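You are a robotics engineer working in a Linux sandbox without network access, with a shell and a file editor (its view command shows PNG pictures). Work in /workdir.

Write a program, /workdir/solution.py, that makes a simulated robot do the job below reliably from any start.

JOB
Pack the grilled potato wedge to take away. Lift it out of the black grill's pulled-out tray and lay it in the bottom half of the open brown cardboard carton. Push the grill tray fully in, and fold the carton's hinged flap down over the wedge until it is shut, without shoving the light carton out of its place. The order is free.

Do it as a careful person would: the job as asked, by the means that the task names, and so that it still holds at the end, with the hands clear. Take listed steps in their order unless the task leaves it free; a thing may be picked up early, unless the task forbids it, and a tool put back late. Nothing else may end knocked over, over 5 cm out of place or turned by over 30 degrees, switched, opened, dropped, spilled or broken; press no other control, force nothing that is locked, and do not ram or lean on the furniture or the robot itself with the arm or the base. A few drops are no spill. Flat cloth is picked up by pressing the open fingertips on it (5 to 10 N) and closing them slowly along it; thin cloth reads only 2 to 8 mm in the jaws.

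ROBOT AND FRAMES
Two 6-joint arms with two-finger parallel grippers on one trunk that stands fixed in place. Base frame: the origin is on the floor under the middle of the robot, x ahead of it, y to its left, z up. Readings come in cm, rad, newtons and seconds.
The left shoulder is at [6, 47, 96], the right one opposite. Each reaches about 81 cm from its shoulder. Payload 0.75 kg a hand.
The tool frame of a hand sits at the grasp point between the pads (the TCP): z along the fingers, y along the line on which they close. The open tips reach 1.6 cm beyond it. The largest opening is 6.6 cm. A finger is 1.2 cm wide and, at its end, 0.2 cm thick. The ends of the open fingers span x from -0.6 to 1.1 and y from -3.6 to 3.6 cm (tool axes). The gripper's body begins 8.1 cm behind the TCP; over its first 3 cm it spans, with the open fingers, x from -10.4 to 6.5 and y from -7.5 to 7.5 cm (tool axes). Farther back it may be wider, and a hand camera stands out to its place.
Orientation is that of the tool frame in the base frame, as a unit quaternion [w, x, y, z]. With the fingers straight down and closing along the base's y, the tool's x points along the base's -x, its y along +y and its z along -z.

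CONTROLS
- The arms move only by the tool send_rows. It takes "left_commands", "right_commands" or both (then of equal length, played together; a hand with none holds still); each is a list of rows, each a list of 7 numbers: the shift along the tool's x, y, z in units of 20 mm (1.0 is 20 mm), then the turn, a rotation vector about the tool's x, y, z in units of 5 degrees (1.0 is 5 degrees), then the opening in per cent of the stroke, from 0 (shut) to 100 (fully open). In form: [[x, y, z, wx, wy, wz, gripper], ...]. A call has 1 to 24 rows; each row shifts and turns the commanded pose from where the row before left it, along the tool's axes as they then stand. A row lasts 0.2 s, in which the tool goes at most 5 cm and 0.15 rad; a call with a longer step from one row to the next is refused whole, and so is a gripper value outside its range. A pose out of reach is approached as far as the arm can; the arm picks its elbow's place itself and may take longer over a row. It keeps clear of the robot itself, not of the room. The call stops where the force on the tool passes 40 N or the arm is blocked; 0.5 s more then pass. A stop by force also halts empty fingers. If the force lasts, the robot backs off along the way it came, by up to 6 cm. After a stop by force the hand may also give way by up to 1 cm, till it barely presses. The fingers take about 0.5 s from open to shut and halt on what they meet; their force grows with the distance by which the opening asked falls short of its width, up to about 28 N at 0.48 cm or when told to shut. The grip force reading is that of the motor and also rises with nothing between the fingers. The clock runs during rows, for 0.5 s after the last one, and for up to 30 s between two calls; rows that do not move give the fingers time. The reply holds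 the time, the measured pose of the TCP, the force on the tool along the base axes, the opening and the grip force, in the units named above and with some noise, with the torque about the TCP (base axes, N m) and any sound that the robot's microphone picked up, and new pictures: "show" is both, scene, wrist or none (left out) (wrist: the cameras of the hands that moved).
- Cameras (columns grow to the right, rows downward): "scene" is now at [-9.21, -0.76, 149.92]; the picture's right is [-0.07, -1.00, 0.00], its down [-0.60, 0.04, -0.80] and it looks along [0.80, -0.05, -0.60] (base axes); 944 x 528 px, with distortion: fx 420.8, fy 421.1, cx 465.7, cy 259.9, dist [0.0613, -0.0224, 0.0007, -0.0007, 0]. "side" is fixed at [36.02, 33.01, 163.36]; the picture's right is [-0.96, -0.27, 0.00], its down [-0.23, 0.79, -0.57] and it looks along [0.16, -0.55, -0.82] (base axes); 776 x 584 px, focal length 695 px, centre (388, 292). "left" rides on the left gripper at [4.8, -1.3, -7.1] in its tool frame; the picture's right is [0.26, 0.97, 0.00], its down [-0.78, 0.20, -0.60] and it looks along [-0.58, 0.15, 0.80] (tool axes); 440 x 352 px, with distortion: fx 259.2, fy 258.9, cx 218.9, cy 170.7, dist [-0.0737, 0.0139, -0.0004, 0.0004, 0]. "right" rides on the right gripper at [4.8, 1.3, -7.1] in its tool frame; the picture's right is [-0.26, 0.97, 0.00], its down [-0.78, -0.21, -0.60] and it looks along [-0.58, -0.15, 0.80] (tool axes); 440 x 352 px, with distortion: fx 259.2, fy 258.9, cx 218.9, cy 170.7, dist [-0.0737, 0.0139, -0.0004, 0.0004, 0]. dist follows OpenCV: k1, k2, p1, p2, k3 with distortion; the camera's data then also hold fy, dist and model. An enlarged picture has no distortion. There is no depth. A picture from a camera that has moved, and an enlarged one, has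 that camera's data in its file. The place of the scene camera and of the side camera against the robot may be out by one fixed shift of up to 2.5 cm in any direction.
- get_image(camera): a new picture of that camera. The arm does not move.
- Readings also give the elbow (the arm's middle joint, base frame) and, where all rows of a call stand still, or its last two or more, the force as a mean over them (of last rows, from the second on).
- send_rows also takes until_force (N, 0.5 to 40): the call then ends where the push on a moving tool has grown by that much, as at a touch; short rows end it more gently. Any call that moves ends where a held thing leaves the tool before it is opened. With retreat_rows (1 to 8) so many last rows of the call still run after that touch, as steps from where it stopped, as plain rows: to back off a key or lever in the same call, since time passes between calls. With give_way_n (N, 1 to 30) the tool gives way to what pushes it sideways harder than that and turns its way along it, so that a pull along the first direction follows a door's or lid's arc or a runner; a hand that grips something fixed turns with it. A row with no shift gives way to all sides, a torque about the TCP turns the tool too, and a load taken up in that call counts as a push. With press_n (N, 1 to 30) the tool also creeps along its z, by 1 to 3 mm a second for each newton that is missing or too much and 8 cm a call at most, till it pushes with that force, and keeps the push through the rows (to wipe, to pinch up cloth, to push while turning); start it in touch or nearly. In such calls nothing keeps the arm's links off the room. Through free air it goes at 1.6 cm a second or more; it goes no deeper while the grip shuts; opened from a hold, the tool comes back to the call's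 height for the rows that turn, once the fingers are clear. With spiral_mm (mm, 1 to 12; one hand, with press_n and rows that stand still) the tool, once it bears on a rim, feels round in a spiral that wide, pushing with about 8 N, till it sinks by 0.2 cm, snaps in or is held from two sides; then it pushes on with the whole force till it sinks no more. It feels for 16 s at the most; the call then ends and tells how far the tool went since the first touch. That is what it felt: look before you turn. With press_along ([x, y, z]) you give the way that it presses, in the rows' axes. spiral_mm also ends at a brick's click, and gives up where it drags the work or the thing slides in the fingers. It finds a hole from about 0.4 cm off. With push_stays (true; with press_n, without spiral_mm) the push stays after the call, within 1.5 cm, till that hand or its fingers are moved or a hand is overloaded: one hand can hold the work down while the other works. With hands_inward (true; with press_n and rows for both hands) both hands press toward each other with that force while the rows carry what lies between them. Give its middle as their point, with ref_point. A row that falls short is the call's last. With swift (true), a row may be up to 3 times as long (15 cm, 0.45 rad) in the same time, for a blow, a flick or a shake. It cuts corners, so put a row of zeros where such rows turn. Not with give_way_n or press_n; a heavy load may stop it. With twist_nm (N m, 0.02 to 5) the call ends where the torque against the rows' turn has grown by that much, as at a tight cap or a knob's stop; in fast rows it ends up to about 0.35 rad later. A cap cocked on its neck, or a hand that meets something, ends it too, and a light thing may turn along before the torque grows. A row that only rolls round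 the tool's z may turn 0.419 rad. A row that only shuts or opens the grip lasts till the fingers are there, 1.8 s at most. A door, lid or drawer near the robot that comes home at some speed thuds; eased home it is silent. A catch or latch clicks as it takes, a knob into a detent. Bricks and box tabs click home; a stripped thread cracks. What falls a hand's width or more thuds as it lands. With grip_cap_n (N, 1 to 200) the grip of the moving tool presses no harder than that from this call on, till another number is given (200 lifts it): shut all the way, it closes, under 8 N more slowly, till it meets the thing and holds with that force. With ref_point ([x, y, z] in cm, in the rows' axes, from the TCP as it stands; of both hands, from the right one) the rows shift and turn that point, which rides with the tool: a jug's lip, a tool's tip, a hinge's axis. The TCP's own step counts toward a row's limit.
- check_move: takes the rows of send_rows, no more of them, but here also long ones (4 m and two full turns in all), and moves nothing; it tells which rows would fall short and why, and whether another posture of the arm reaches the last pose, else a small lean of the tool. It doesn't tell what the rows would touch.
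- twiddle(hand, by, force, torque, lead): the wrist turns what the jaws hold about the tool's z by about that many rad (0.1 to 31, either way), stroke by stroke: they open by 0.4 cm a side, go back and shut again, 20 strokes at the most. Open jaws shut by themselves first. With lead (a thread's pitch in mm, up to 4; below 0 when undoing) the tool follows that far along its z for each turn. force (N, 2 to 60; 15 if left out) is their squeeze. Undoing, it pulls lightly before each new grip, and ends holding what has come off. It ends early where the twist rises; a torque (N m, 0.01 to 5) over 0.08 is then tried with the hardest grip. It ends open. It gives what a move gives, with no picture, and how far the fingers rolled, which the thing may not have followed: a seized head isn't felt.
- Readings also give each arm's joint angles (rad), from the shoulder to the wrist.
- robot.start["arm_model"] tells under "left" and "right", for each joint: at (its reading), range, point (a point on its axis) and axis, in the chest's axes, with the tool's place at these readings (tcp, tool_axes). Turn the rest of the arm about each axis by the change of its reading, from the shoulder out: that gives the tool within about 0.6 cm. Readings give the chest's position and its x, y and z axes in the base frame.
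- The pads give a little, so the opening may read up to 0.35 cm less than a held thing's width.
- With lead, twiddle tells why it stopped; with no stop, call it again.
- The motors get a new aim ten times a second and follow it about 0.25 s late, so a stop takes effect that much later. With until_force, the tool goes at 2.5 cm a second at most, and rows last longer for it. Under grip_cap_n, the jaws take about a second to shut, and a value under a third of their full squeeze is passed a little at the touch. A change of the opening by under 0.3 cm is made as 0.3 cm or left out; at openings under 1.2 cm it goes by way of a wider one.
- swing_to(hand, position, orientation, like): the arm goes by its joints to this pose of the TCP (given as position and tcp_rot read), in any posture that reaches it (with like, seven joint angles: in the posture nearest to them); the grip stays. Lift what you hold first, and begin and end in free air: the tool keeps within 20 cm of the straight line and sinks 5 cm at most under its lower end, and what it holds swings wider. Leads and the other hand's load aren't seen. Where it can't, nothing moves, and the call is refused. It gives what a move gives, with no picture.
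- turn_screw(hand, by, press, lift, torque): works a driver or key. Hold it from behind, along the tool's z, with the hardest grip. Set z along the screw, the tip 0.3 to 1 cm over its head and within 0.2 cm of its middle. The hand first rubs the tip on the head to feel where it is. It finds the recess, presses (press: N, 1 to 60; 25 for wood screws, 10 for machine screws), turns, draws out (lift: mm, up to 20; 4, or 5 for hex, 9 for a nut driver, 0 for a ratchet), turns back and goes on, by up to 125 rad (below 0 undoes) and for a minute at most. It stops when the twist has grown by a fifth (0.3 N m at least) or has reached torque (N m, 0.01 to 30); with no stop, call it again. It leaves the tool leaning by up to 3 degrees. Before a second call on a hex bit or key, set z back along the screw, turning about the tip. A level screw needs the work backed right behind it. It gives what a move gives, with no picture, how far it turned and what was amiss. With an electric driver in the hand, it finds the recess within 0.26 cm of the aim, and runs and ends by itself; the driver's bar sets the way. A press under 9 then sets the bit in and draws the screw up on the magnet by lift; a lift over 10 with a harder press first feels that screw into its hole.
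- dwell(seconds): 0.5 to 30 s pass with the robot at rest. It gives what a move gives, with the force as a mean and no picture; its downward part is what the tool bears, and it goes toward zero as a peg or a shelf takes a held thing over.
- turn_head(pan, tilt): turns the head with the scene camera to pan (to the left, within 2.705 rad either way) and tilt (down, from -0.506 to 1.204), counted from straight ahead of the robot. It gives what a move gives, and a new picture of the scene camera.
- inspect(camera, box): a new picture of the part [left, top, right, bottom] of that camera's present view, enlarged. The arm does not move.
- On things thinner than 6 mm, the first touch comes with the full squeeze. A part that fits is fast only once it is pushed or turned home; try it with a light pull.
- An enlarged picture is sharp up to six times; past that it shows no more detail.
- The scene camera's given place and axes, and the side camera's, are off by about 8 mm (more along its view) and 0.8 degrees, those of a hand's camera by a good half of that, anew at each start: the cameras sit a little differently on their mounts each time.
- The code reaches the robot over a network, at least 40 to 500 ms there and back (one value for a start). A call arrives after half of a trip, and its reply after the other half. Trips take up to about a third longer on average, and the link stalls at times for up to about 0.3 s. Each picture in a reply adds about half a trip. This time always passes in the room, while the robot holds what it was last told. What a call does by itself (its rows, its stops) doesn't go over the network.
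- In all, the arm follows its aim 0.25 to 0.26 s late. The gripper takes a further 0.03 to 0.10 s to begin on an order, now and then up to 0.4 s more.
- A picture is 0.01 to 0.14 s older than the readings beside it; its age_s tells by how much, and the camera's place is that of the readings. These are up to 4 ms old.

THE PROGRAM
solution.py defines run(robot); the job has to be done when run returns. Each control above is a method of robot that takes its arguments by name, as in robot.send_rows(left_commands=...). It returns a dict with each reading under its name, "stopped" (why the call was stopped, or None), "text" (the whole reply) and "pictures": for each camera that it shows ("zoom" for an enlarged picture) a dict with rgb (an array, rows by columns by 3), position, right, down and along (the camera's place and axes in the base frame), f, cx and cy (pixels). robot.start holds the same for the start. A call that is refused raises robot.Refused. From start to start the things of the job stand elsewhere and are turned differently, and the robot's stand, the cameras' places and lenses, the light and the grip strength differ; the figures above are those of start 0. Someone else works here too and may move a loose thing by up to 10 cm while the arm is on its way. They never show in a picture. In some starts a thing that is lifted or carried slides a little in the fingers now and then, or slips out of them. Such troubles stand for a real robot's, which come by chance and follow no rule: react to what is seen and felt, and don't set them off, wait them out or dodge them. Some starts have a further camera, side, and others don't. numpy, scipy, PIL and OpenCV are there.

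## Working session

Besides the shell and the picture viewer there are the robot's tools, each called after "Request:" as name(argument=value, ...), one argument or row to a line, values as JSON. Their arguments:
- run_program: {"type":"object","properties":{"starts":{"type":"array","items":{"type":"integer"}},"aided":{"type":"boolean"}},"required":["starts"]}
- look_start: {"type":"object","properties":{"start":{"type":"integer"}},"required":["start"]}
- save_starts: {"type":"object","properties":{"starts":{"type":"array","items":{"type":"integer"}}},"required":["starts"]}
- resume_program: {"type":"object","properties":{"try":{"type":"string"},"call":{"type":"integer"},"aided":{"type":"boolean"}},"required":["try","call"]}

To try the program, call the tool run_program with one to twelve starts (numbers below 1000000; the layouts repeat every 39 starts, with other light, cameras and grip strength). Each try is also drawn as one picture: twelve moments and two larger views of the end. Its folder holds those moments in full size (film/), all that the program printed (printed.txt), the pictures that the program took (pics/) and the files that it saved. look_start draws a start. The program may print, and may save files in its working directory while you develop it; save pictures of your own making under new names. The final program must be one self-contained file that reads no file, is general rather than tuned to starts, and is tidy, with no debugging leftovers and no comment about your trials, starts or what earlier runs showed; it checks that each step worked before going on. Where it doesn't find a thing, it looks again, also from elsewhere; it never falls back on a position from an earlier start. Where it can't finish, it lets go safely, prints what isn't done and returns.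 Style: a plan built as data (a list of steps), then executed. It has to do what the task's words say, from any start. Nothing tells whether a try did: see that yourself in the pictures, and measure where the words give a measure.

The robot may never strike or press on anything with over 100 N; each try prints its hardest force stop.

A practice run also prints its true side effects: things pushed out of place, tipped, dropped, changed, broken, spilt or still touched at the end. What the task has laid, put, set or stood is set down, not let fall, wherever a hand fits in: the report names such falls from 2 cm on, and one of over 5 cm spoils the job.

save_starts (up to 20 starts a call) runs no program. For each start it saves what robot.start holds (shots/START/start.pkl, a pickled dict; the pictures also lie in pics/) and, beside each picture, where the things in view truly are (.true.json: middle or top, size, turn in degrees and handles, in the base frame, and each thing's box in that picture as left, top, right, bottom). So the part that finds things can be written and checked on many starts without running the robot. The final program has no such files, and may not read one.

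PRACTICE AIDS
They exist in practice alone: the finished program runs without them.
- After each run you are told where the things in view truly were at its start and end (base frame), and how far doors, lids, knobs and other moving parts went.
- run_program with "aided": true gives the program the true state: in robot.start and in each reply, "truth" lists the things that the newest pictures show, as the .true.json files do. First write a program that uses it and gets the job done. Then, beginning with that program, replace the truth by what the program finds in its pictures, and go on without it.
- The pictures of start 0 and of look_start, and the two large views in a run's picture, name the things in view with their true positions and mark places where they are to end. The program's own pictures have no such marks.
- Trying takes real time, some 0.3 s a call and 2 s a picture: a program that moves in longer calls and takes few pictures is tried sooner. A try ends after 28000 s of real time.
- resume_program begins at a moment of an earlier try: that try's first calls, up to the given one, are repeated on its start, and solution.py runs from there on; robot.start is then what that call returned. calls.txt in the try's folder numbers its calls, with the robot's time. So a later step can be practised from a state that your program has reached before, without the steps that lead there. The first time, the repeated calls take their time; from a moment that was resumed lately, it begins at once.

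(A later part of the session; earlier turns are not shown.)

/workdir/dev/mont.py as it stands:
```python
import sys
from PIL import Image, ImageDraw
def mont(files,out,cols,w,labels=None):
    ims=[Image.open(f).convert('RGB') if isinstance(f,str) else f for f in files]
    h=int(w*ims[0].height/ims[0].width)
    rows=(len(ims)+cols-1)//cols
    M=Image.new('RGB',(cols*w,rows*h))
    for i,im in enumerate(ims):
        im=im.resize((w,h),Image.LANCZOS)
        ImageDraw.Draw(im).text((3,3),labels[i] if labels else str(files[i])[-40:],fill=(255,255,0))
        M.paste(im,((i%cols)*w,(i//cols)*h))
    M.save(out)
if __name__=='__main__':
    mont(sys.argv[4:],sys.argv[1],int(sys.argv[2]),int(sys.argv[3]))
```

View /workdir/dev/m1.png

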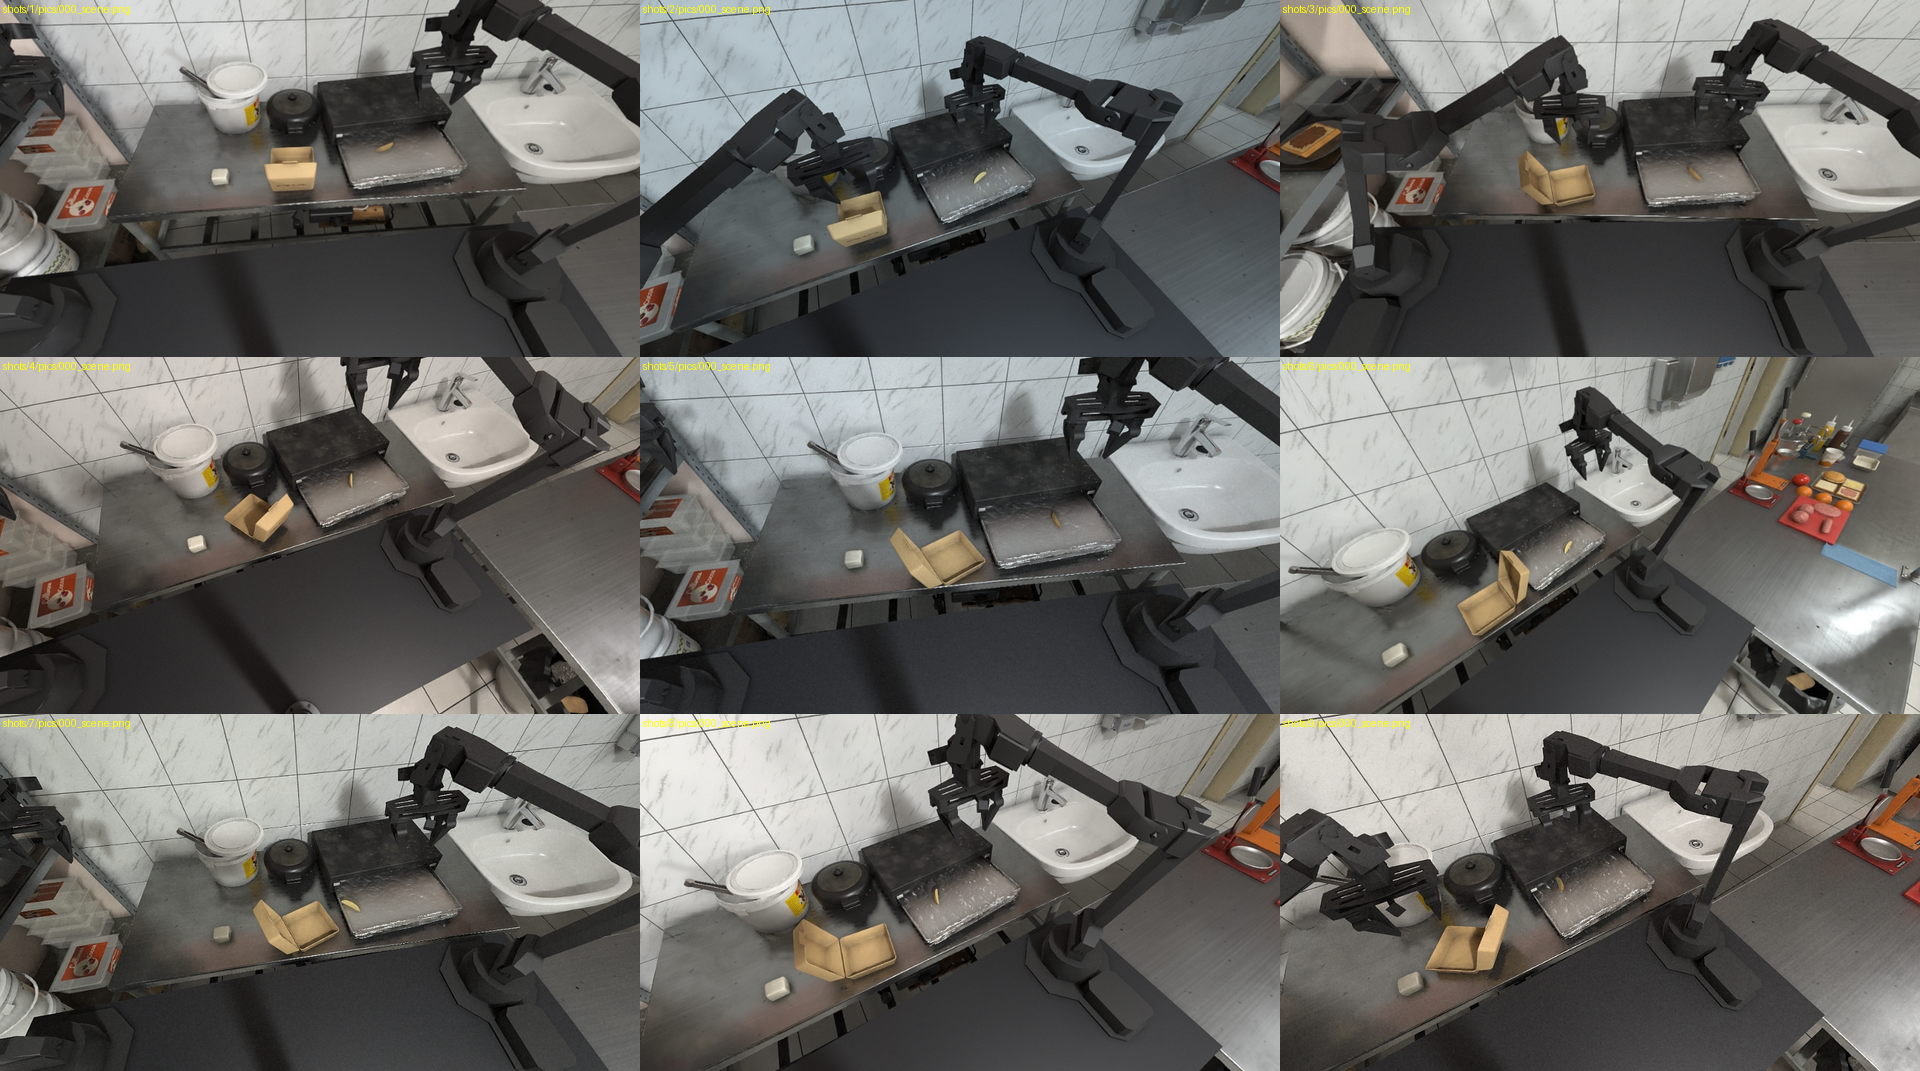

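```bash
cd /workdir; python3 dev/mont.py dev/m3.png 4 480 shots/{1..12}/pics/000_side.png; python3 - <<'E'
from PIL import Image
import json
ims=[]
for s in range(12):
    im=Image.open(f'shots/{s}/pics/000_side.png')
    T=json.load(open(f'shots/{s}/pics/000_side.true.json'))['things']
    bs=[t['box'] for t in T if t['name'].startswith('burger box') and 'box' in t]
    if not bs: print(s,'none'); continue
    x0=min(b[0] for b in bs);y0=min(b[1] for b in bs);x1=max(b[2] for b in bs);y1=max(b[3] for b in bs)
    cx,cy=(x0+x1)//2,(y0+y1)//2
    ims.append(im.crop((cx-120,cy-120,cx+120,cy+120)))
import sys; sys.path.insert(0,'dev')
from mont import mont
mont(ims,'dev/m4.png',4,480,labels=[str(i) for i in range(12)])
E
```

```text
(no output)
```

View /workdir/dev/m3.png

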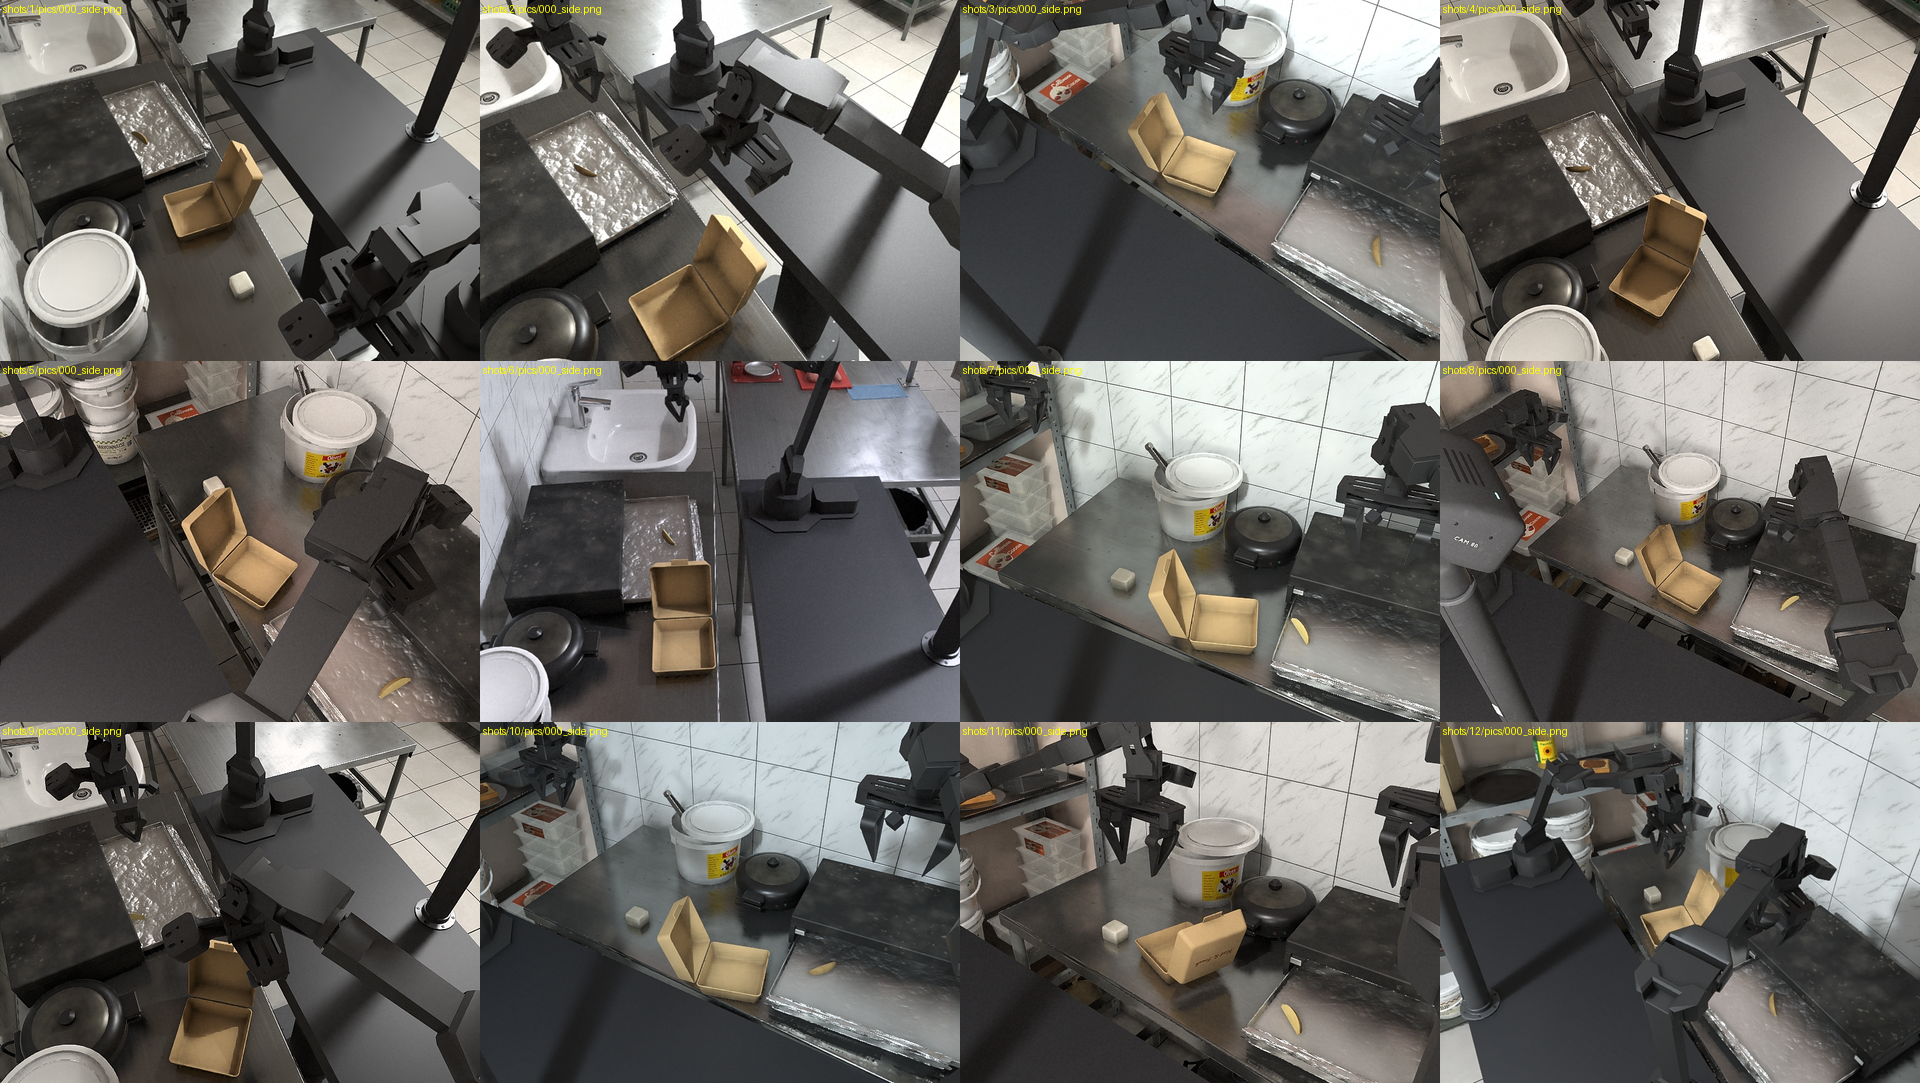

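View /workdir/dev/m4.png

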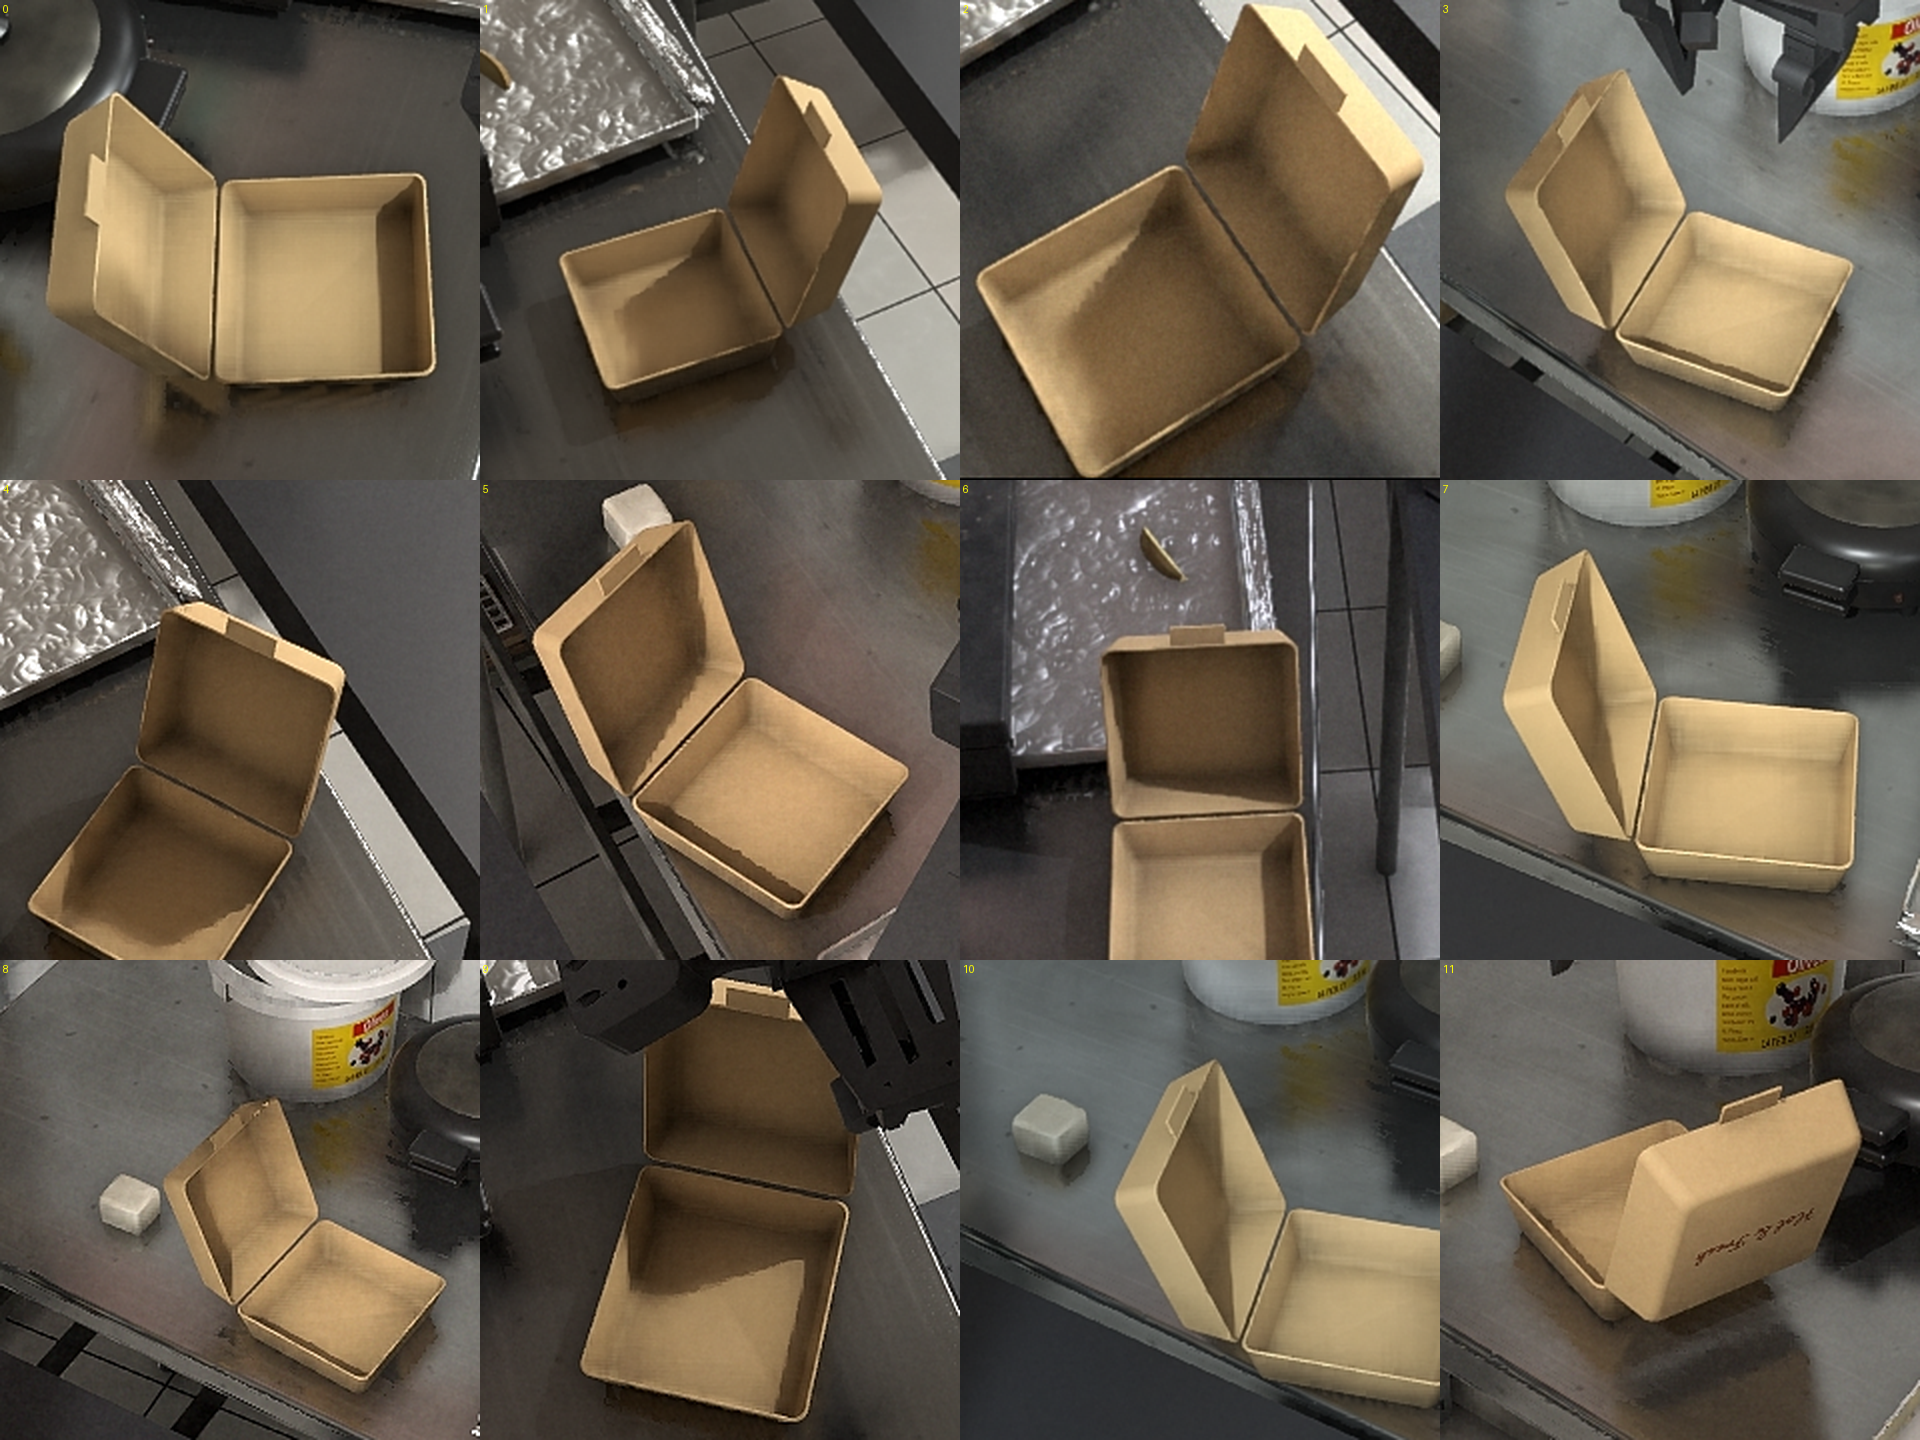

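```bash
cd /workdir; cat > dev/util.py <<'E'
import json,pickle,glob,os
import numpy as np, cv2
from PIL import Image
from scipy.spatial.transform import Rotation as Rot
def load(s): return pickle.load(open(f'/workdir/shots/{s}/start.pkl','rb'))
def truth(s,cam=None):
    T={}
    for f in glob.glob(f'/workdir/shots/{s}/pics/000_{cam or "*"}.true.json'):
        for t in json.load(open(f))['things']:
            if 'top' in t: T['floor']=t
            else: T[t['name']]=t
    return T
def loadpic(path):
    p=json.load(open(path.replace('.png','.json')))
    p={k:(np.array(v) if isinstance(v,list) else v) for k,v in p.items()}
    p['rgb']=np.array(Image.open(path).convert('RGB'))
    return p
def proj(p,P):
    P=np.atleast_2d(np.array(P,float))
    R=np.array([p['right'],p['down'],p['along']])
    c=(P-p['position'])@R.T
    x,y=c[:,0]/c[:,2],c[:,1]/c[:,2]
    if 'dist' in p:
        k1,k2,p1,p2,k3=p['dist']; r2=x*x+y*y; g=1+k1*r2+k2*r2*r2+k3*r2**3
        x,y=x*g+2*p1*x*y+p2*(r2+2*x*x),y*g+p1*(r2+2*y*y)+2*p2*x*y
    return np.c_[p['cx']+p['f']*x,p['cy']+p.get('fy',p['f'])*y]
E
python3 - <<'E'
import sys; sys.path.insert(0,'dev')
from util import *
for s in range(20):
    d=load(s)
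    for cam in ['scene','left','right']:
        T=truth(s,cam);p=d['pictures'][cam]
        o=[]
        for n in ['potato wedge','white cheese piece']:
            if n in T and 'box' in T[n]:
                b=T[n]['box'];u=proj(p,T[n]['centre'])[0]
                o.append((n[:6],np.round(u-[(b[0]+b[2])/2,(b[1]+b[3])/2],1).tolist()))
        print(s,cam,np.round(p['position'],1) if cam=='scene' else '',p['rgb'].shape[:2],o)
E
```

```text
0 scene [ -9.2  -0.8 149.9] (528, 944) [('potato', [-1.5, -9.2]), ('white ', [-7.7, -7.3])]
0 left  (352, 440) [('white ', [7.7, 9.3])]
0 right  (352, 440) [('potato', [12.2, 18.2])]
1 scene [-11.   -1.2 147.3] (528, 944) [('potato', [6.7, 3.2]), ('white ', [4.9, 5.1])]
1 left  (352, 440) [('white ', [-6.5, 6.7])]
1 right  (352, 440) [('potato', [-7.3, 7.8])]
2 scene [-11.   -4.  148.1] (528, 944) [('potato', [6.2, -0.5]), ('white ', [6.1, 3.0])]
2 left  (352, 440) [('white ', [-12.5, -18.9])]
2 right  (352, 440) [('potato', [0.5, -1.3])]
3 scene [-11.2  -0.  146.9] (528, 944) [('potato', [12.3, 4.8])]
3 left  (352, 440) []
3 right  (352, 440) [('potato', [11.8, -27.4])]
4 scene [-12.7  -3.2 146. ] (528, 944) [('potato', [14.5, -7.1]), ('white ', [13.4, -4.5])]
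4 left  (352, 440) []
4 right  (352, 440) [('potato', [-5.8, 6.2])]
5 scene [-10.8  -1.5 147.5] (528, 944) [('potato', [-5.2, 1.4]), ('white ', [-5.2, 3.4])]
5 left  (352, 440) [('white ', [-28.3, -28.7])]
5 right  (352, 440) [('potato', [11.0, 7.5])]
6 scene [-12.8  -7.1 148.4] (528, 944) [('potato', [-1.8, -0.7]), ('white ', [-10.0, 9.9])]
6 left  (352, 440) [('white ', [15.5, -0.6])]
6 right  (352, 440) [('potato', [-9.4, -3.6])]
7 scene [-11.   -1.9 147.4] (528, 944) [('potato', [-6.5, -12.6]), ('white ', [-10.0, -10.0])]
7 left  (352, 440) []
7 right  (352, 440) [('potato', [-26.8, 4.1])]
8 scene [-11.8  -5.2 147.9] (528, 944) [('potato', [-9.0, -12.7]), ('white ', [-10.3, -16.0])]
8 left  (352, 440) []
8 right  (352, 440) [('potato', [3.7, 9.1])]
9 scene [-12.2  -5.1 147.4] (528, 944) [('potato', [9.3, -9.6]), ('white ', [10.6, -10.1])]
9 left  (352, 440) [('white ', [-14.8, -10.8])]
9 right  (352, 440) [('potato', [-1.0, 14.5])]
10 scene [-11.3  -1.  146.8] (528, 944) [('potato', [9.4, -7.5]), ('white ', [4.3, -7.4])]
10 left  (352, 440) []
10 right  (352, 440) [('potato', [1.0, 15.8])]
11 scene [-11.3  -3.9 147.8] (528, 944) [('potato', [-5.3, -4.5]), ('white ', [-13.4, 1.0])]
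11 left  (352, 440) [('potato', [-12.3, -9.8]), ('white ', [6.9, -3.3])]
11 right  (352, 440) [('potato', [11.7, 4.0])]
12 scene [-10.4  -2.4 148.4] (528, 944) [('potato', [-10.5, -6.2]), ('white ', [-12.4, -10.6])]
12 left  (352, 440) [('white ', [-2.4, 3.7])]
12 right  (352, 440) [('potato', [1.1, -2.4])]
13 scene [-10.9  -2.3 147.6] (528, 944) [('potato', [3.8, -0.9]), ('white ', [-3.2, 1.4])]
13 left  (352, 440) []
13 right  (352, 440) [('potato', [-2.7, -17.5])]
14 scene [ -9.7  -2.  149.3] (528, 944) [('potato', [0.9, -5.9]), ('white ', [3.7, -6.0])]
14 left  (352, 440) [('white ', [-10.2, 16.1])]
14 right  (352, 440) [('potato', [1.8, 7.0])]
15 scene [ -9.9  -1.6 148.8] (528, 944) [('potato', [6.4, -0.2]), ('white ', [0.2, 0.4])]
15 left  (352, 440) [('white ', [2.7, 5.0])]
15 right  (352, 440) [('potato', [-0.1, -1.3])]
16 scene [-11.7  -1.7 146.6] (528, 944) [('potato', [2.2, -2.4]), ('white ', [-6.0, -1.2])]
16 left  (352, 440) [('white ', [0.6, 14.2])]
16 right  (352, 440) [('potato', [-4.9, -3.8])]
17 scene [-10.9  -1.8 147.5] (528, 944) [('potato', [3.2, -9.5]), ('white ', [3.6, -7.8])]
17 left  (352, 440) [('white ', [16.8, -5.9])]
17 right  (352, 440) [('potato', [24.1, -11.4])]
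18 scene [-11.8  -5.4 148. ] (528, 944) [('potato', [7.3, -6.8]), ('white ', [9.3, -2.9])]
18 left  (352, 440) [('potato', [-44.0, 4.0]), ('white ', [-0.1, -2.1])]
18 right  (352, 440) [('potato', [-8.0, 7.4])]
19 scene [-11.9  -4.  147.1] (528, 944) [('potato', [9.1, 3.5]), ('white ', [8.1, 5.1])]
19 left  (352, 440) [('potato', [13.2, -5.8]), ('white ', [15.2, 1.1])]
19 right  (352, 440) [('potato', [20.2, -7.5])]
```

```bash
cd /workdir; cat > solution.py <<'E'
import numpy as np, os, sys, pickle, time
from scipy.spatial.transform import Rotation as Rot
np.set_printoptions(precision=2,suppress=True,linewidth=160)
def pose(r,h):
    w,x,y,z=r[h+'_tcp_rot']
    return np.array(r[h+'_position'],float),Rot.from_quat([x,y,z,w]).as_matrix()
def rows(p0,R0,p1,R1,g,step=3.0,turn=0.12):
    rv=Rot.from_matrix(R0.T@R1).as_rotvec()
    n=max(1,int(np.ceil(max(np.linalg.norm(p1-p0)/step,np.linalg.norm(rv)/turn))))
    out=[];R=R0
    for i in range(n):
        out.append([*(R.T@(p1-p0)/n/2),*(np.degrees(rv)/n/5),g])
        R=R@Rot.from_rotvec(rv/n).as_matrix()
    return [[float(v) for v in r] for r in out]
DOWN=np.diag([-1.,1,-1])
def run(robot):
    print(os.getcwd(),os.listdir('.'),os.path.exists('/workdir/dev'))
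    r=robot.start
    print(r.get('truth'))
    print([m for m in dir(robot) if not m.startswith('_')])
    def show(tag,r,h='right'):
        p,R=pose(r,h)
        print(tag,r['clock'],p,np.degrees(Rot.from_matrix(R@DOWN.T).as_rotvec()),r[h+'_ft_force'],r[h+'_width'],r[h+'_grip_force'],r['stopped'])
    show('start',r)
    for i in range(3):
        r=robot.send_rows(right_commands=[[0,0,0,0,0,0,100]]);show('zero',r)
    print(r['text']); print(r.keys())
    p,R=pose(robot.start,'right')
    for tgt in [(40,-27,112),(40,-27,100),(50,-25,100),(50,-25,95),(40,-27,112)]:
        t=np.array(tgt,float)
        r=robot.send_rows(right_commands=rows(p,R,t,DOWN,100),show='wrist');p,R=t,DOWN
        show(str(tgt),r)
        r=robot.send_rows(right_commands=[[0,0,0,0,0,0,100]]*3);show(' zero',r)
    for i in range(4):
        r=robot.send_rows(right_commands=[[0.1,0,0,0,0,0,100]]);show(' 2mm',r)
    print(robot.check_move(right_commands=[[0,10,10,0,0,0,100],[-20,10,0,0,0,0,100]])['text'])
    for g in (50,25,0):
        r=robot.send_rows(right_commands=[[0,0,0,0,0,0,g]]*3,show='wrist');show('grip',r)
    pl,Rl=pose(robot.start,'left')
    r=robot.send_rows(left_commands=rows(pl,Rl,np.array([45,6,108.]),DOWN,100),show='both');show('left',r,'left')
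    r=robot.inspect(camera='scene',box=[300,200,500,400]);print(r['text'],{k:(v if k!='rgb' else v.shape) for k,v in r['pictures']['zoom'].items()})
    r=robot.inspect(camera='scene',box=[500,280,740,420])
    r=robot.inspect(camera='left',box=[0,0,440,352]);print({k:(v if k!='rgb' else v.shape) for k,v in r['pictures']['zoom'].items()})
    r=robot.turn_head(pan=0,tilt=0.9);print(r['text'])
E
```

```text
(no output)
```

Request:
run_program(
  starts=[0],
  aided=true,
)

```text
start 0: the program ran to its end; ended at 35 s after 26 calls; force stops 0; side effects: none; picture: runs/002_start0/film.png
truly, at the start (base frame, cm): potato wedge middle [56.2, -23.2, 82.7], turned 135.0 degrees; burger box top [49.1, 3.9, 80.2], turned -72.0 degrees; grill tray middle [50.2, -35.2, 82.2], slid to 17.0 (shut 0.0, open 19.0); burger box lid middle [59.8, 7.5, 89.0], turned to 110.2 degrees (shut 0.0, open 165.0); burger box middle [49.1, 3.9, 81.8], turned -72.0 degrees; white cheese piece middle [48.0, 20.0, 81.5], turned -90.0 degrees
truly, at the end (base frame, cm): potato wedge middle [56.2, -23.2, 82.7], turned 135.0 degrees; burger box top [49.1, 3.9, 80.2], turned -72.0 degrees; grill tray middle [50.2, -35.2, 82.2], slid to 17.0 (shut 0.0, open 19.0); burger box lid middle [59.8, 7.5, 89.0], turned to 110.2 degrees (shut 0.0, open 165.0); burger box middle [49.1, 3.9, 81.8], turned -72.0 degrees; white cheese piece middle [48.0, 20.0, 81.5], turned -90.0 degrees; pail lid middle [75.8, 13.4, 95.9], turned -90.0 degrees; party grill middle [71.5, -34.0, 84.6], turned -86.0 degrees; waffle iron lid middle [73.2, -3.5, 86.5], turned to -0.0 degrees (shut 0.0, open 84.0); olive tongs arm middle [74.7, 18.5, 88.8], turned to -0.0 degrees (shut 0.0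, open 7.0); olive tongs middle [76.6, 20.4, 90.7], turned -85.0 degrees; olives pail middle [76.0, 16.8, 87.5], turned -28.0 degrees
truly, parts that move: grill tray slides from 0 (shut) to 190 (open) mm: 170 at the start, 170 to 170 on the way, 170 at the end; burger box lid turns from 0 (shut) to 165 (open) degrees: 110.2 at the start, 110.2 to 110.2 on the way, 110.2 at the end; waffle iron lid turns from 0 (shut) to 84 (open) degrees: -0 at the start, -0 to -0 on the way, -0 at the end; olive tongs arm turns from 0 (shut) to 7 (open) degrees: -0 at the start, -0 to -0 on the way, -0 at the end
one
 zero 12.8 [ 49.75 -25.09 100.04] [ 0.11  0.23 -0.23] [-18.2, -9.3, -7.2] 6.59 0.2 None
(50, -25, 95) 14.1 [ 50.05 -24.98  95.5 ] [ 0.34 -0.23 -0.23] [3.6, 1.9, 5.8] 6.59 0.1 None
 zero 15.7 [ 50.04 -24.99  95.37] [ 0.34 -0.23 -0.23] [2.7, 2.4, 5.8] 6.59 0.1 None
(40, -27, 112) 17.9 [ 40.41 -26.94 110.71] [-0.92  1.83 -0.11] [0.3, -0.9, -9.6] 6.59 0.1 None
 zero 19.5 [ 40.38 -26.93 110.83] [-0.8   1.72 -0.11] [1.3, -0.3, -7.6] 6.59 0.1 None
 2mm 20.6 [ 40.21 -26.9  111.13] [-0.57  1.38 -0.11] [13.9, 7.4, 4.7] 6.59 0.0 None
 2mm 21.6 [ 40.11 -26.9  111.24] [-0.46  1.26 -0.11] [18.7, 9.4, 9.7] 6.59 0.0 None
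 2mm 22.6 [ 39.89 -26.94 111.26] [-0.57  1.26 -0.11] [17.6, 10.4, 11.1] 6.59 0.0 None
 2mm 23.7 [ 39.64 -26.93 111.25] [-0.57  1.26 -0.11] [18.0, 10.2, 10.7] 6.59 0.0 None
right hand would fall short: row 2 (row 2: the arm is stretched; short by 37.8 cm and 0.0 rad; no clear posture reaches the last pose from here)
grip 25.8 [ 39.65 -26.91 111.25] [-0.46  1.15 -0.11] [18.1, 10.5, 9.8] 3.29 0.1 None
grip 27.6 [ 39.57 -26.91 111.3 ] [-0.57  1.15 -0.11] [8.5, 4.6, 0.8] 1.7 0.0 None
grip 29.4 [ 39.54 -26.9  111.31] [-0.69  1.15  0.  ] [13.6, 7.0, 6.1] 0.0 21.5 None
left 31.3 [ 37.85   6.76 107.93] [ 0.34  0.23 -0.11] [-6.9, 9.5, -4.2] 6.59 0.1 None
2.63 times; it has an f, cx and cy of its own {'position': array([ -9.21,  -0.76, 149.92]), 'right': array([-0.07, -1.  ,  0.  ]), 'down': array([-0.6 ,  0.04, -0.8 ]), 'along': array([ 0.8 , -0.05, -0.6 ]), 'f': 1107.5, 'cx': 642.7, 'cy': 157.2, 'age_s': 0.092, 'rgb': (523, 944, 3)}
{'position': array([ 33.08,   5.43, 115.26]), 'right': array([-0.26,  0.97,  0.  ]), 'down': array([0.78, 0.21, 0.6 ]), 'along': array([ 0.58,  0.15, -0.8 ]), 'f': 238.3, 'cx': 219.1, 'cy': 169.4, 'age_s': 0.11, 'rgb': (351, 440, 3)}
clock: 34.7
left_position: [37.91, 6.74, 108.09]
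left_tcp_rot: [0.0, 0.001, 1.0, 0.0]
left_ft_force: [-0.9, 0.4, 1.3]
left_torque: [0.11, 0.11, 0.0]
left_width: 6.59
left_grip_force: 0.0
left_joint angles: [0.901, 0.801, 0.0, 0.229, 0.0, 2.114, 0.899]
left_elbow: [21.89, 26.89, 112.6]
right_position: [39.49, -26.91, 111.31]
right_tcp_rot: [-0.009, 0.0, 1.0, -0.006]
right_ft_force: [11.3, 7.0, 6.5]
right_torque: [-0.08, 0.29, 0.06]
right_width: 0.0
right_grip_force: 21.9
right_joint angles: [0.541, 0.143, 0.0, 1.211, -0.002, 1.808, 0.539]
right_elbow: [14.71, -41.81, 124.81]
chest position: [0.0, -0.0, 96.02]
chest axes: [[1.0, 0.0, 0.0], [0.0, 1.0, 0.0], [0.0, 0.0, 1.0]]
head pan, tilt: [0.002, 0.902]
```

```bash
cd /workdir; ls runs/002_start0 runs/002_start0/*/; cat runs/002_start0/printed.txt | head -70 | cut -c1-600; cat runs/002_start0/calls.txt | cut -c1-200
```

```text
runs/002_start0:
calls.txt
film
film.png
pics
printed.txt
solution.py

runs/002_start0/film/:
00_0s.png
01_6s.png
02_6s.png
03_11s.png
04_18s.png
05_24s.png
06_24s.png
07_29s.png
08_31s.png
09_35s.png
10_35s.png
11_35s.png

runs/002_start0/pics/:
000_left.json
000_left.png
000_right.json
000_right.png
000_scene.json
000_scene.png
000_side.json
000_side.png
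004_right.json
004_right.png
007_right.json
007_right.png
009_right.json
009_right.png
012_right.json
012_right.png
014_right.json
014_right.png
023_right.json
023_right.png
024_right.json
024_right.png
025_right.json
025_right.png
027_left.json
027_left.png
027_scene.json
027_scene.png
028_zoom.json
028_zoom.png
029_zoom.json
029_zoom.png
030_zoom.json
030_zoom.png
031_scene.json
031_scene.png
/workdir/runs/002_start0 ['.link', 'solution.py', 'printed.txt', 'pics'] True
[{'name': 'potato wedge', 'centre': [56.2, -23.2, 82.7], 'size': [6.8, 1.7, 1.5], 'yaw': 135.0, 'tilt': 0, 'foot_top_z': [82.0, 83.5]}, {'name': 'burger box', 'top': [49.1, 3.9, 80.2], 'size': [10.8, 10.8], 'yaw': -72.0}, {'name': 'grill tray', 'centre': [50.2, -35.2, 82.2], 'handles': [[40.1, -36.2, 83.2]], 'moves': 'slides', 'axis': [-1.0, -0.07, 0.0], 'now': 17.0, 'shut_open': [0.0, 19.0]}, {'name': 'burger box lid', 'centre': [59.8, 7.5, 89.0], 'handles': [[60.1, 7.6, 96.6]], 'moves': 'turns', 'axis': [-0.32, 0.95, 0.0], 'pivot': [55.4, 6.0, 83.6], 'now': 110.2, 'shut_open': [0.0, 165.0]},
['Refused', 'start']
start 0.0 [ 31.61 -27.38 112.12] [-0.34  0.46  0.11] [0.9, 1.0, 0.0] 6.59 0.0 None
zero 0.9 [ 31.62 -27.4  112.13] [-0.34  0.46  0.11] [-2.9, -2.0, -2.9] 6.59 0.0 None
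zero 2.0 [ 31.62 -27.4  112.13] [-0.34  0.46  0.11] [-3.6, -0.9, -3.2] 6.59 0.0 None
zero 3.1 [ 31.62 -27.4  112.14] [-0.34  0.46  0.  ] [-2.9, -1.6, -2.7] 6.59 0.1 None
clock: 3.1
left_position: [28.0, 7.72, 107.15]
left_tcp_rot: [-0.002, 0.0, 1.0, 0.006]
left_ft_force: [-2.4, 4.4, -4.1]
left_mean force: [-3.27, 4.48, -3.62]
left_torque: [-0.22, -0.29, 0.07]
left_width: 6.59
left_grip_force: 0.0
left_joint angles: [1.061, 0.342, 0.0, 1.066, -0.002, 1.747, 1.059]
left_elbow: [13.61, 33.3, 122.3]
right_position: [31.62, -27.4, 112.14]
right_tcp_rot: [-0.004, 0.0, 1.0, -0.003]
right_ft_force: [-2.9, -1.6, -2.7]
right_mean force: [-2.8, -1.37, -3.16]
right_torque: [0.13, -0.23, -0.05]
right_width: 6.59
right_grip_force: 0.1
right_joint angles: [0.653, -0.098, 0.0, 1.477, 0.002, 1.773, 0.651]
right_elbow: [8.37, -45.19, 126.41]
right joints allow a turn about the tool's z of: [2.269, -3.665]
chest position: [0.0, -0.0, 96.02]
chest axes: [[1.0, 0.0, 0.0], [0.0, 1.0, 0.0], [0.0, 0.0, 1.0]]
head pan, tilt: [-0.066, 0.648]
dict_keys(['stopped', 'text', 'clock', 'left_position', 'left_tcp_rot', 'left_ft_force', 'left_mean force', 'left_torque', 'left_width', 'left_grip_force', 'left_joint angles', 'left_elbow', 'right_position', 'right_tcp_rot', 'right_ft_force', 'right_mean force', 'right_torque', 'right_width', 'right_grip_force', 'right_joint angles', 'right_elbow', "right joints allow a turn about the tool's z of", 'chest position', 'chest axes', 'head pan, tilt', 'truth', 'pictures'])
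(40, -27, 112) 4.5 [ 39.5  -27.17 112.  ] [-0.23  0.23  0.  ] [-14.8, -8.5, -11.9] 6.59 0.1 None
 zero 6.1 [ 39.7  -27.17 112.05] [ 0.11  0.   -0.23] [-15.5, -8.4, -11.8] 6.59 0.2 None
(40, -27, 100) 7.8 [ 39.96 -26.97 100.25] [ 0.    0.11 -0.23] [6.1, 3.6, 4.9] 6.59 0.0 None
 zero 9.4 [ 39.95 -26.97 100.1 ] [ 0.    0.11 -0.23] [5.3, 4.0, 5.8] 6.59 0.0 None
(50, -25, 100) 11.2 [ 49.68 -25.11  99.99] [ 0.    0.23 -0.23] [-21.4, -9.4, -7.7] 6.59 0.0 None
 zero 12.8 [ 49.75 -25.09 100.04] [ 0.11  0.23 -0.23] [-18.2, -9.3, -7.2] 6.59 0.2 None
(50, -25, 95) 14.1 [ 50.05 -24.98  95.5 ] [ 0.34 -0.23 -0.23] [3.6, 1.9, 5.8] 6.59 0.1 None
 zero 15.7 [ 50.04 -24.99  95.37] [ 0.34 -0.23 -0.23] [2.7, 2.4, 5.8] 6.59 0.1 None
(40, -27, 112) 17.9 [ 40.41 -26.94 110.71] [-0.92  1.83 -0.11] [0.3, -0.9, -9.6] 6.59 0.1 None
 zero 19.5 [ 40.38 -26.93 110.83] [-0.8   1.72 -0.11] [1.3, -0.3, -7.6] 6.59 0.1 None
 2mm 20.6 [ 40.21 -26.9  111.13] [-0.57  1.38 -0.11] [13.9, 7.4, 4.7] 6.59 0.0 None
 2mm 21.6 [ 40.11 -26.9  111.24] [-0.46  1.26 -0.11] [18.7, 9.4, 9.7] 6.59 0.0 None
 2mm 22.6 [ 39.89 -26.94 111.26] [-0.57  1.26 -0.11] [17.6, 10.4, 11.1] 6.59 0.0 None
 2mm 23.7 [ 39.64 -26.93 111.25] [-0.57  1.26 -0.11] [18.0, 10.2, 10.7] 6.59 0.0 None
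right hand would fall short: row 2 (row 2: the arm is stretched; short by 37.8 cm and 0.0 rad; no clear posture reaches the last pose from here)
grip 25.8 [ 39.65 -26.91 111.25] [-0.46  1.15 -0.11] [18.1, 10.5, 9.8] 3.29 0.1 None
grip 27.6 [ 39.57 -26.91 111.3 ] [-0.57  1.15 -0.11] [8.5, 4.6, 0.8] 1.7 0.0 None
grip 29.4 [ 39.54 -26.9  111.31] [-0.69  1.15  0.  ] [13.6, 7.0, 6.1] 0.0 21.5 None
left 31.3 [ 37.85   6.76 107.93] [ 0.34  0.23 -0.11] [-6.9, 9.5, -4.2] 6.59 0.1 None
2.63 times; it has an f, cx and cy of its own {'position': array([ -9.21,  -0.76, 149.92]), 'right': array([-0.07, -1.  ,  0.  ]), 'down': array([-0.6 ,  0.04, -0.8 ]), 'along': array([ 0.8 , -0.05, -0.6 ]), 'f': 1107.5, 'cx': 642.7, 'cy': 157.2, 'age_s': 0.092, 'rgb': (523, 944, 3)}
{'position': array([ 33.08,   5.43, 115.26]), 'right': array([-0.26,  0.97,  0.  ]), 'down': array([0.78, 0.21, 0.6 ]), 'along': array([ 0.58,  0.15, -0.8 ]), 'f': 238.3, 'cx': 219.1, 'cy': 169.4, 'age_s': 0.11, 'rgb': (351, 440, 3)}
clock: 34.7
left_position: [37.91, 6.74, 108.09]
left_tcp_rot: [0.0, 0.001, 1.0, 0.0]
left_ft_force: [-0.9, 0.4, 1.3]
left_torque: [0.11, 0.11, 0.0]
left_width: 6.59
left_grip_force: 0.0
left_joint angles: [0.901, 0.801, 0.0, 0.229, 0.0, 2.114, 0.899]
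left_elbow: [21.89, 26.89, 112.6]
right_position: [39.49, -26.91, 111.31]
right_tcp_rot: [-0.009, 0.0, 1.0, -0.006]
right_ft_force: [11.3, 7.0, 6.5]
right_torque: [-0.08, 0.29, 0.06]
right_width: 0.0
right_grip_force: 21.9
right_joint angles: [0.541, 0.143, 0.0, 1.211, -0.002, 1.808, 0.539]
right_elbow: [14.71, -41.81, 124.81]
chest position: [0.0, -0.0, 96.02]
1 0.9 s send_rows
2 2.0 s send_rows
3 3.1 s send_rows
4 4.5 s send_rows
5 6.1 s send_rows
6 7.8 s send_rows
7 9.4 s send_rows
8 11.2 s send_rows
9 12.8 s send_rows
10 14.1 s send_rows
11 15.7 s send_rows
12 17.9 s send_rows
13 19.5 s send_rows
14 20.6 s send_rows
15 21.6 s send_rows
16 22.6 s send_rows
17 23.7 s send_rows
18 24.2 s check_move
19 25.8 s send_rows
20 27.6 s send_rows
21 29.4 s send_rows
22 31.3 s send_rows
23 32.0 s inspect
24 32.5 s inspect
25 33.0 s inspect
26 34.7 s turn_head
```

View /workdir/runs/002_start0/film.png

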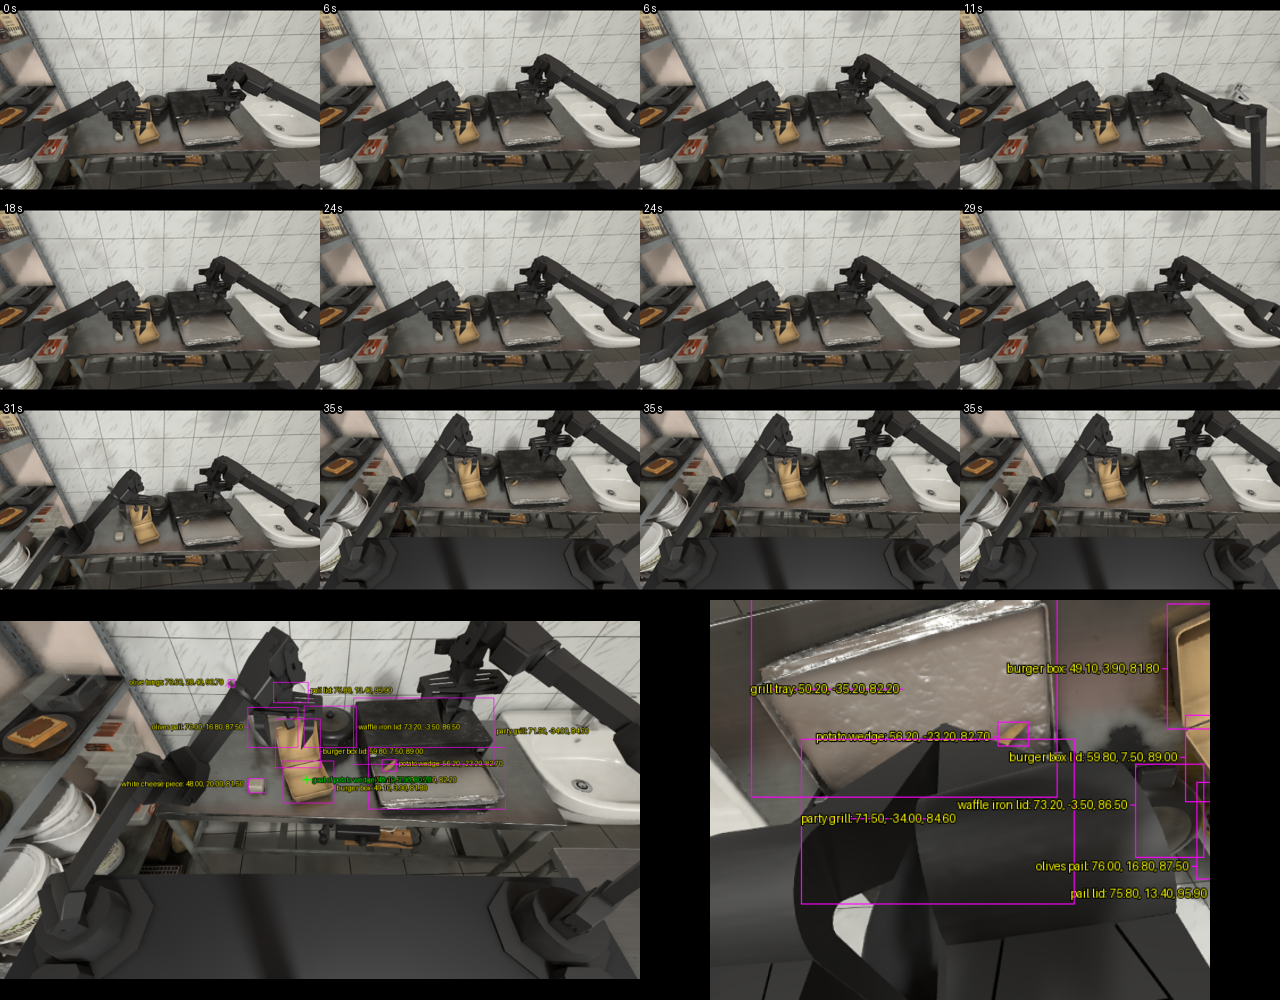

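```bash
cd /workdir/runs/002_start0/pics; python3 ../../../dev/mont.py ../../../dev/m1.png 3 640 004_right.png 007_right.png 009_right.png 012_right.png 023_right.png 024_right.png 025_right.png 027_left.png 030_zoom.png; python3 ../../../dev/mont.py ../../../dev/m2.png 1 1400 028_zoom.png 029_zoom.png
```

```text
(no output)
```

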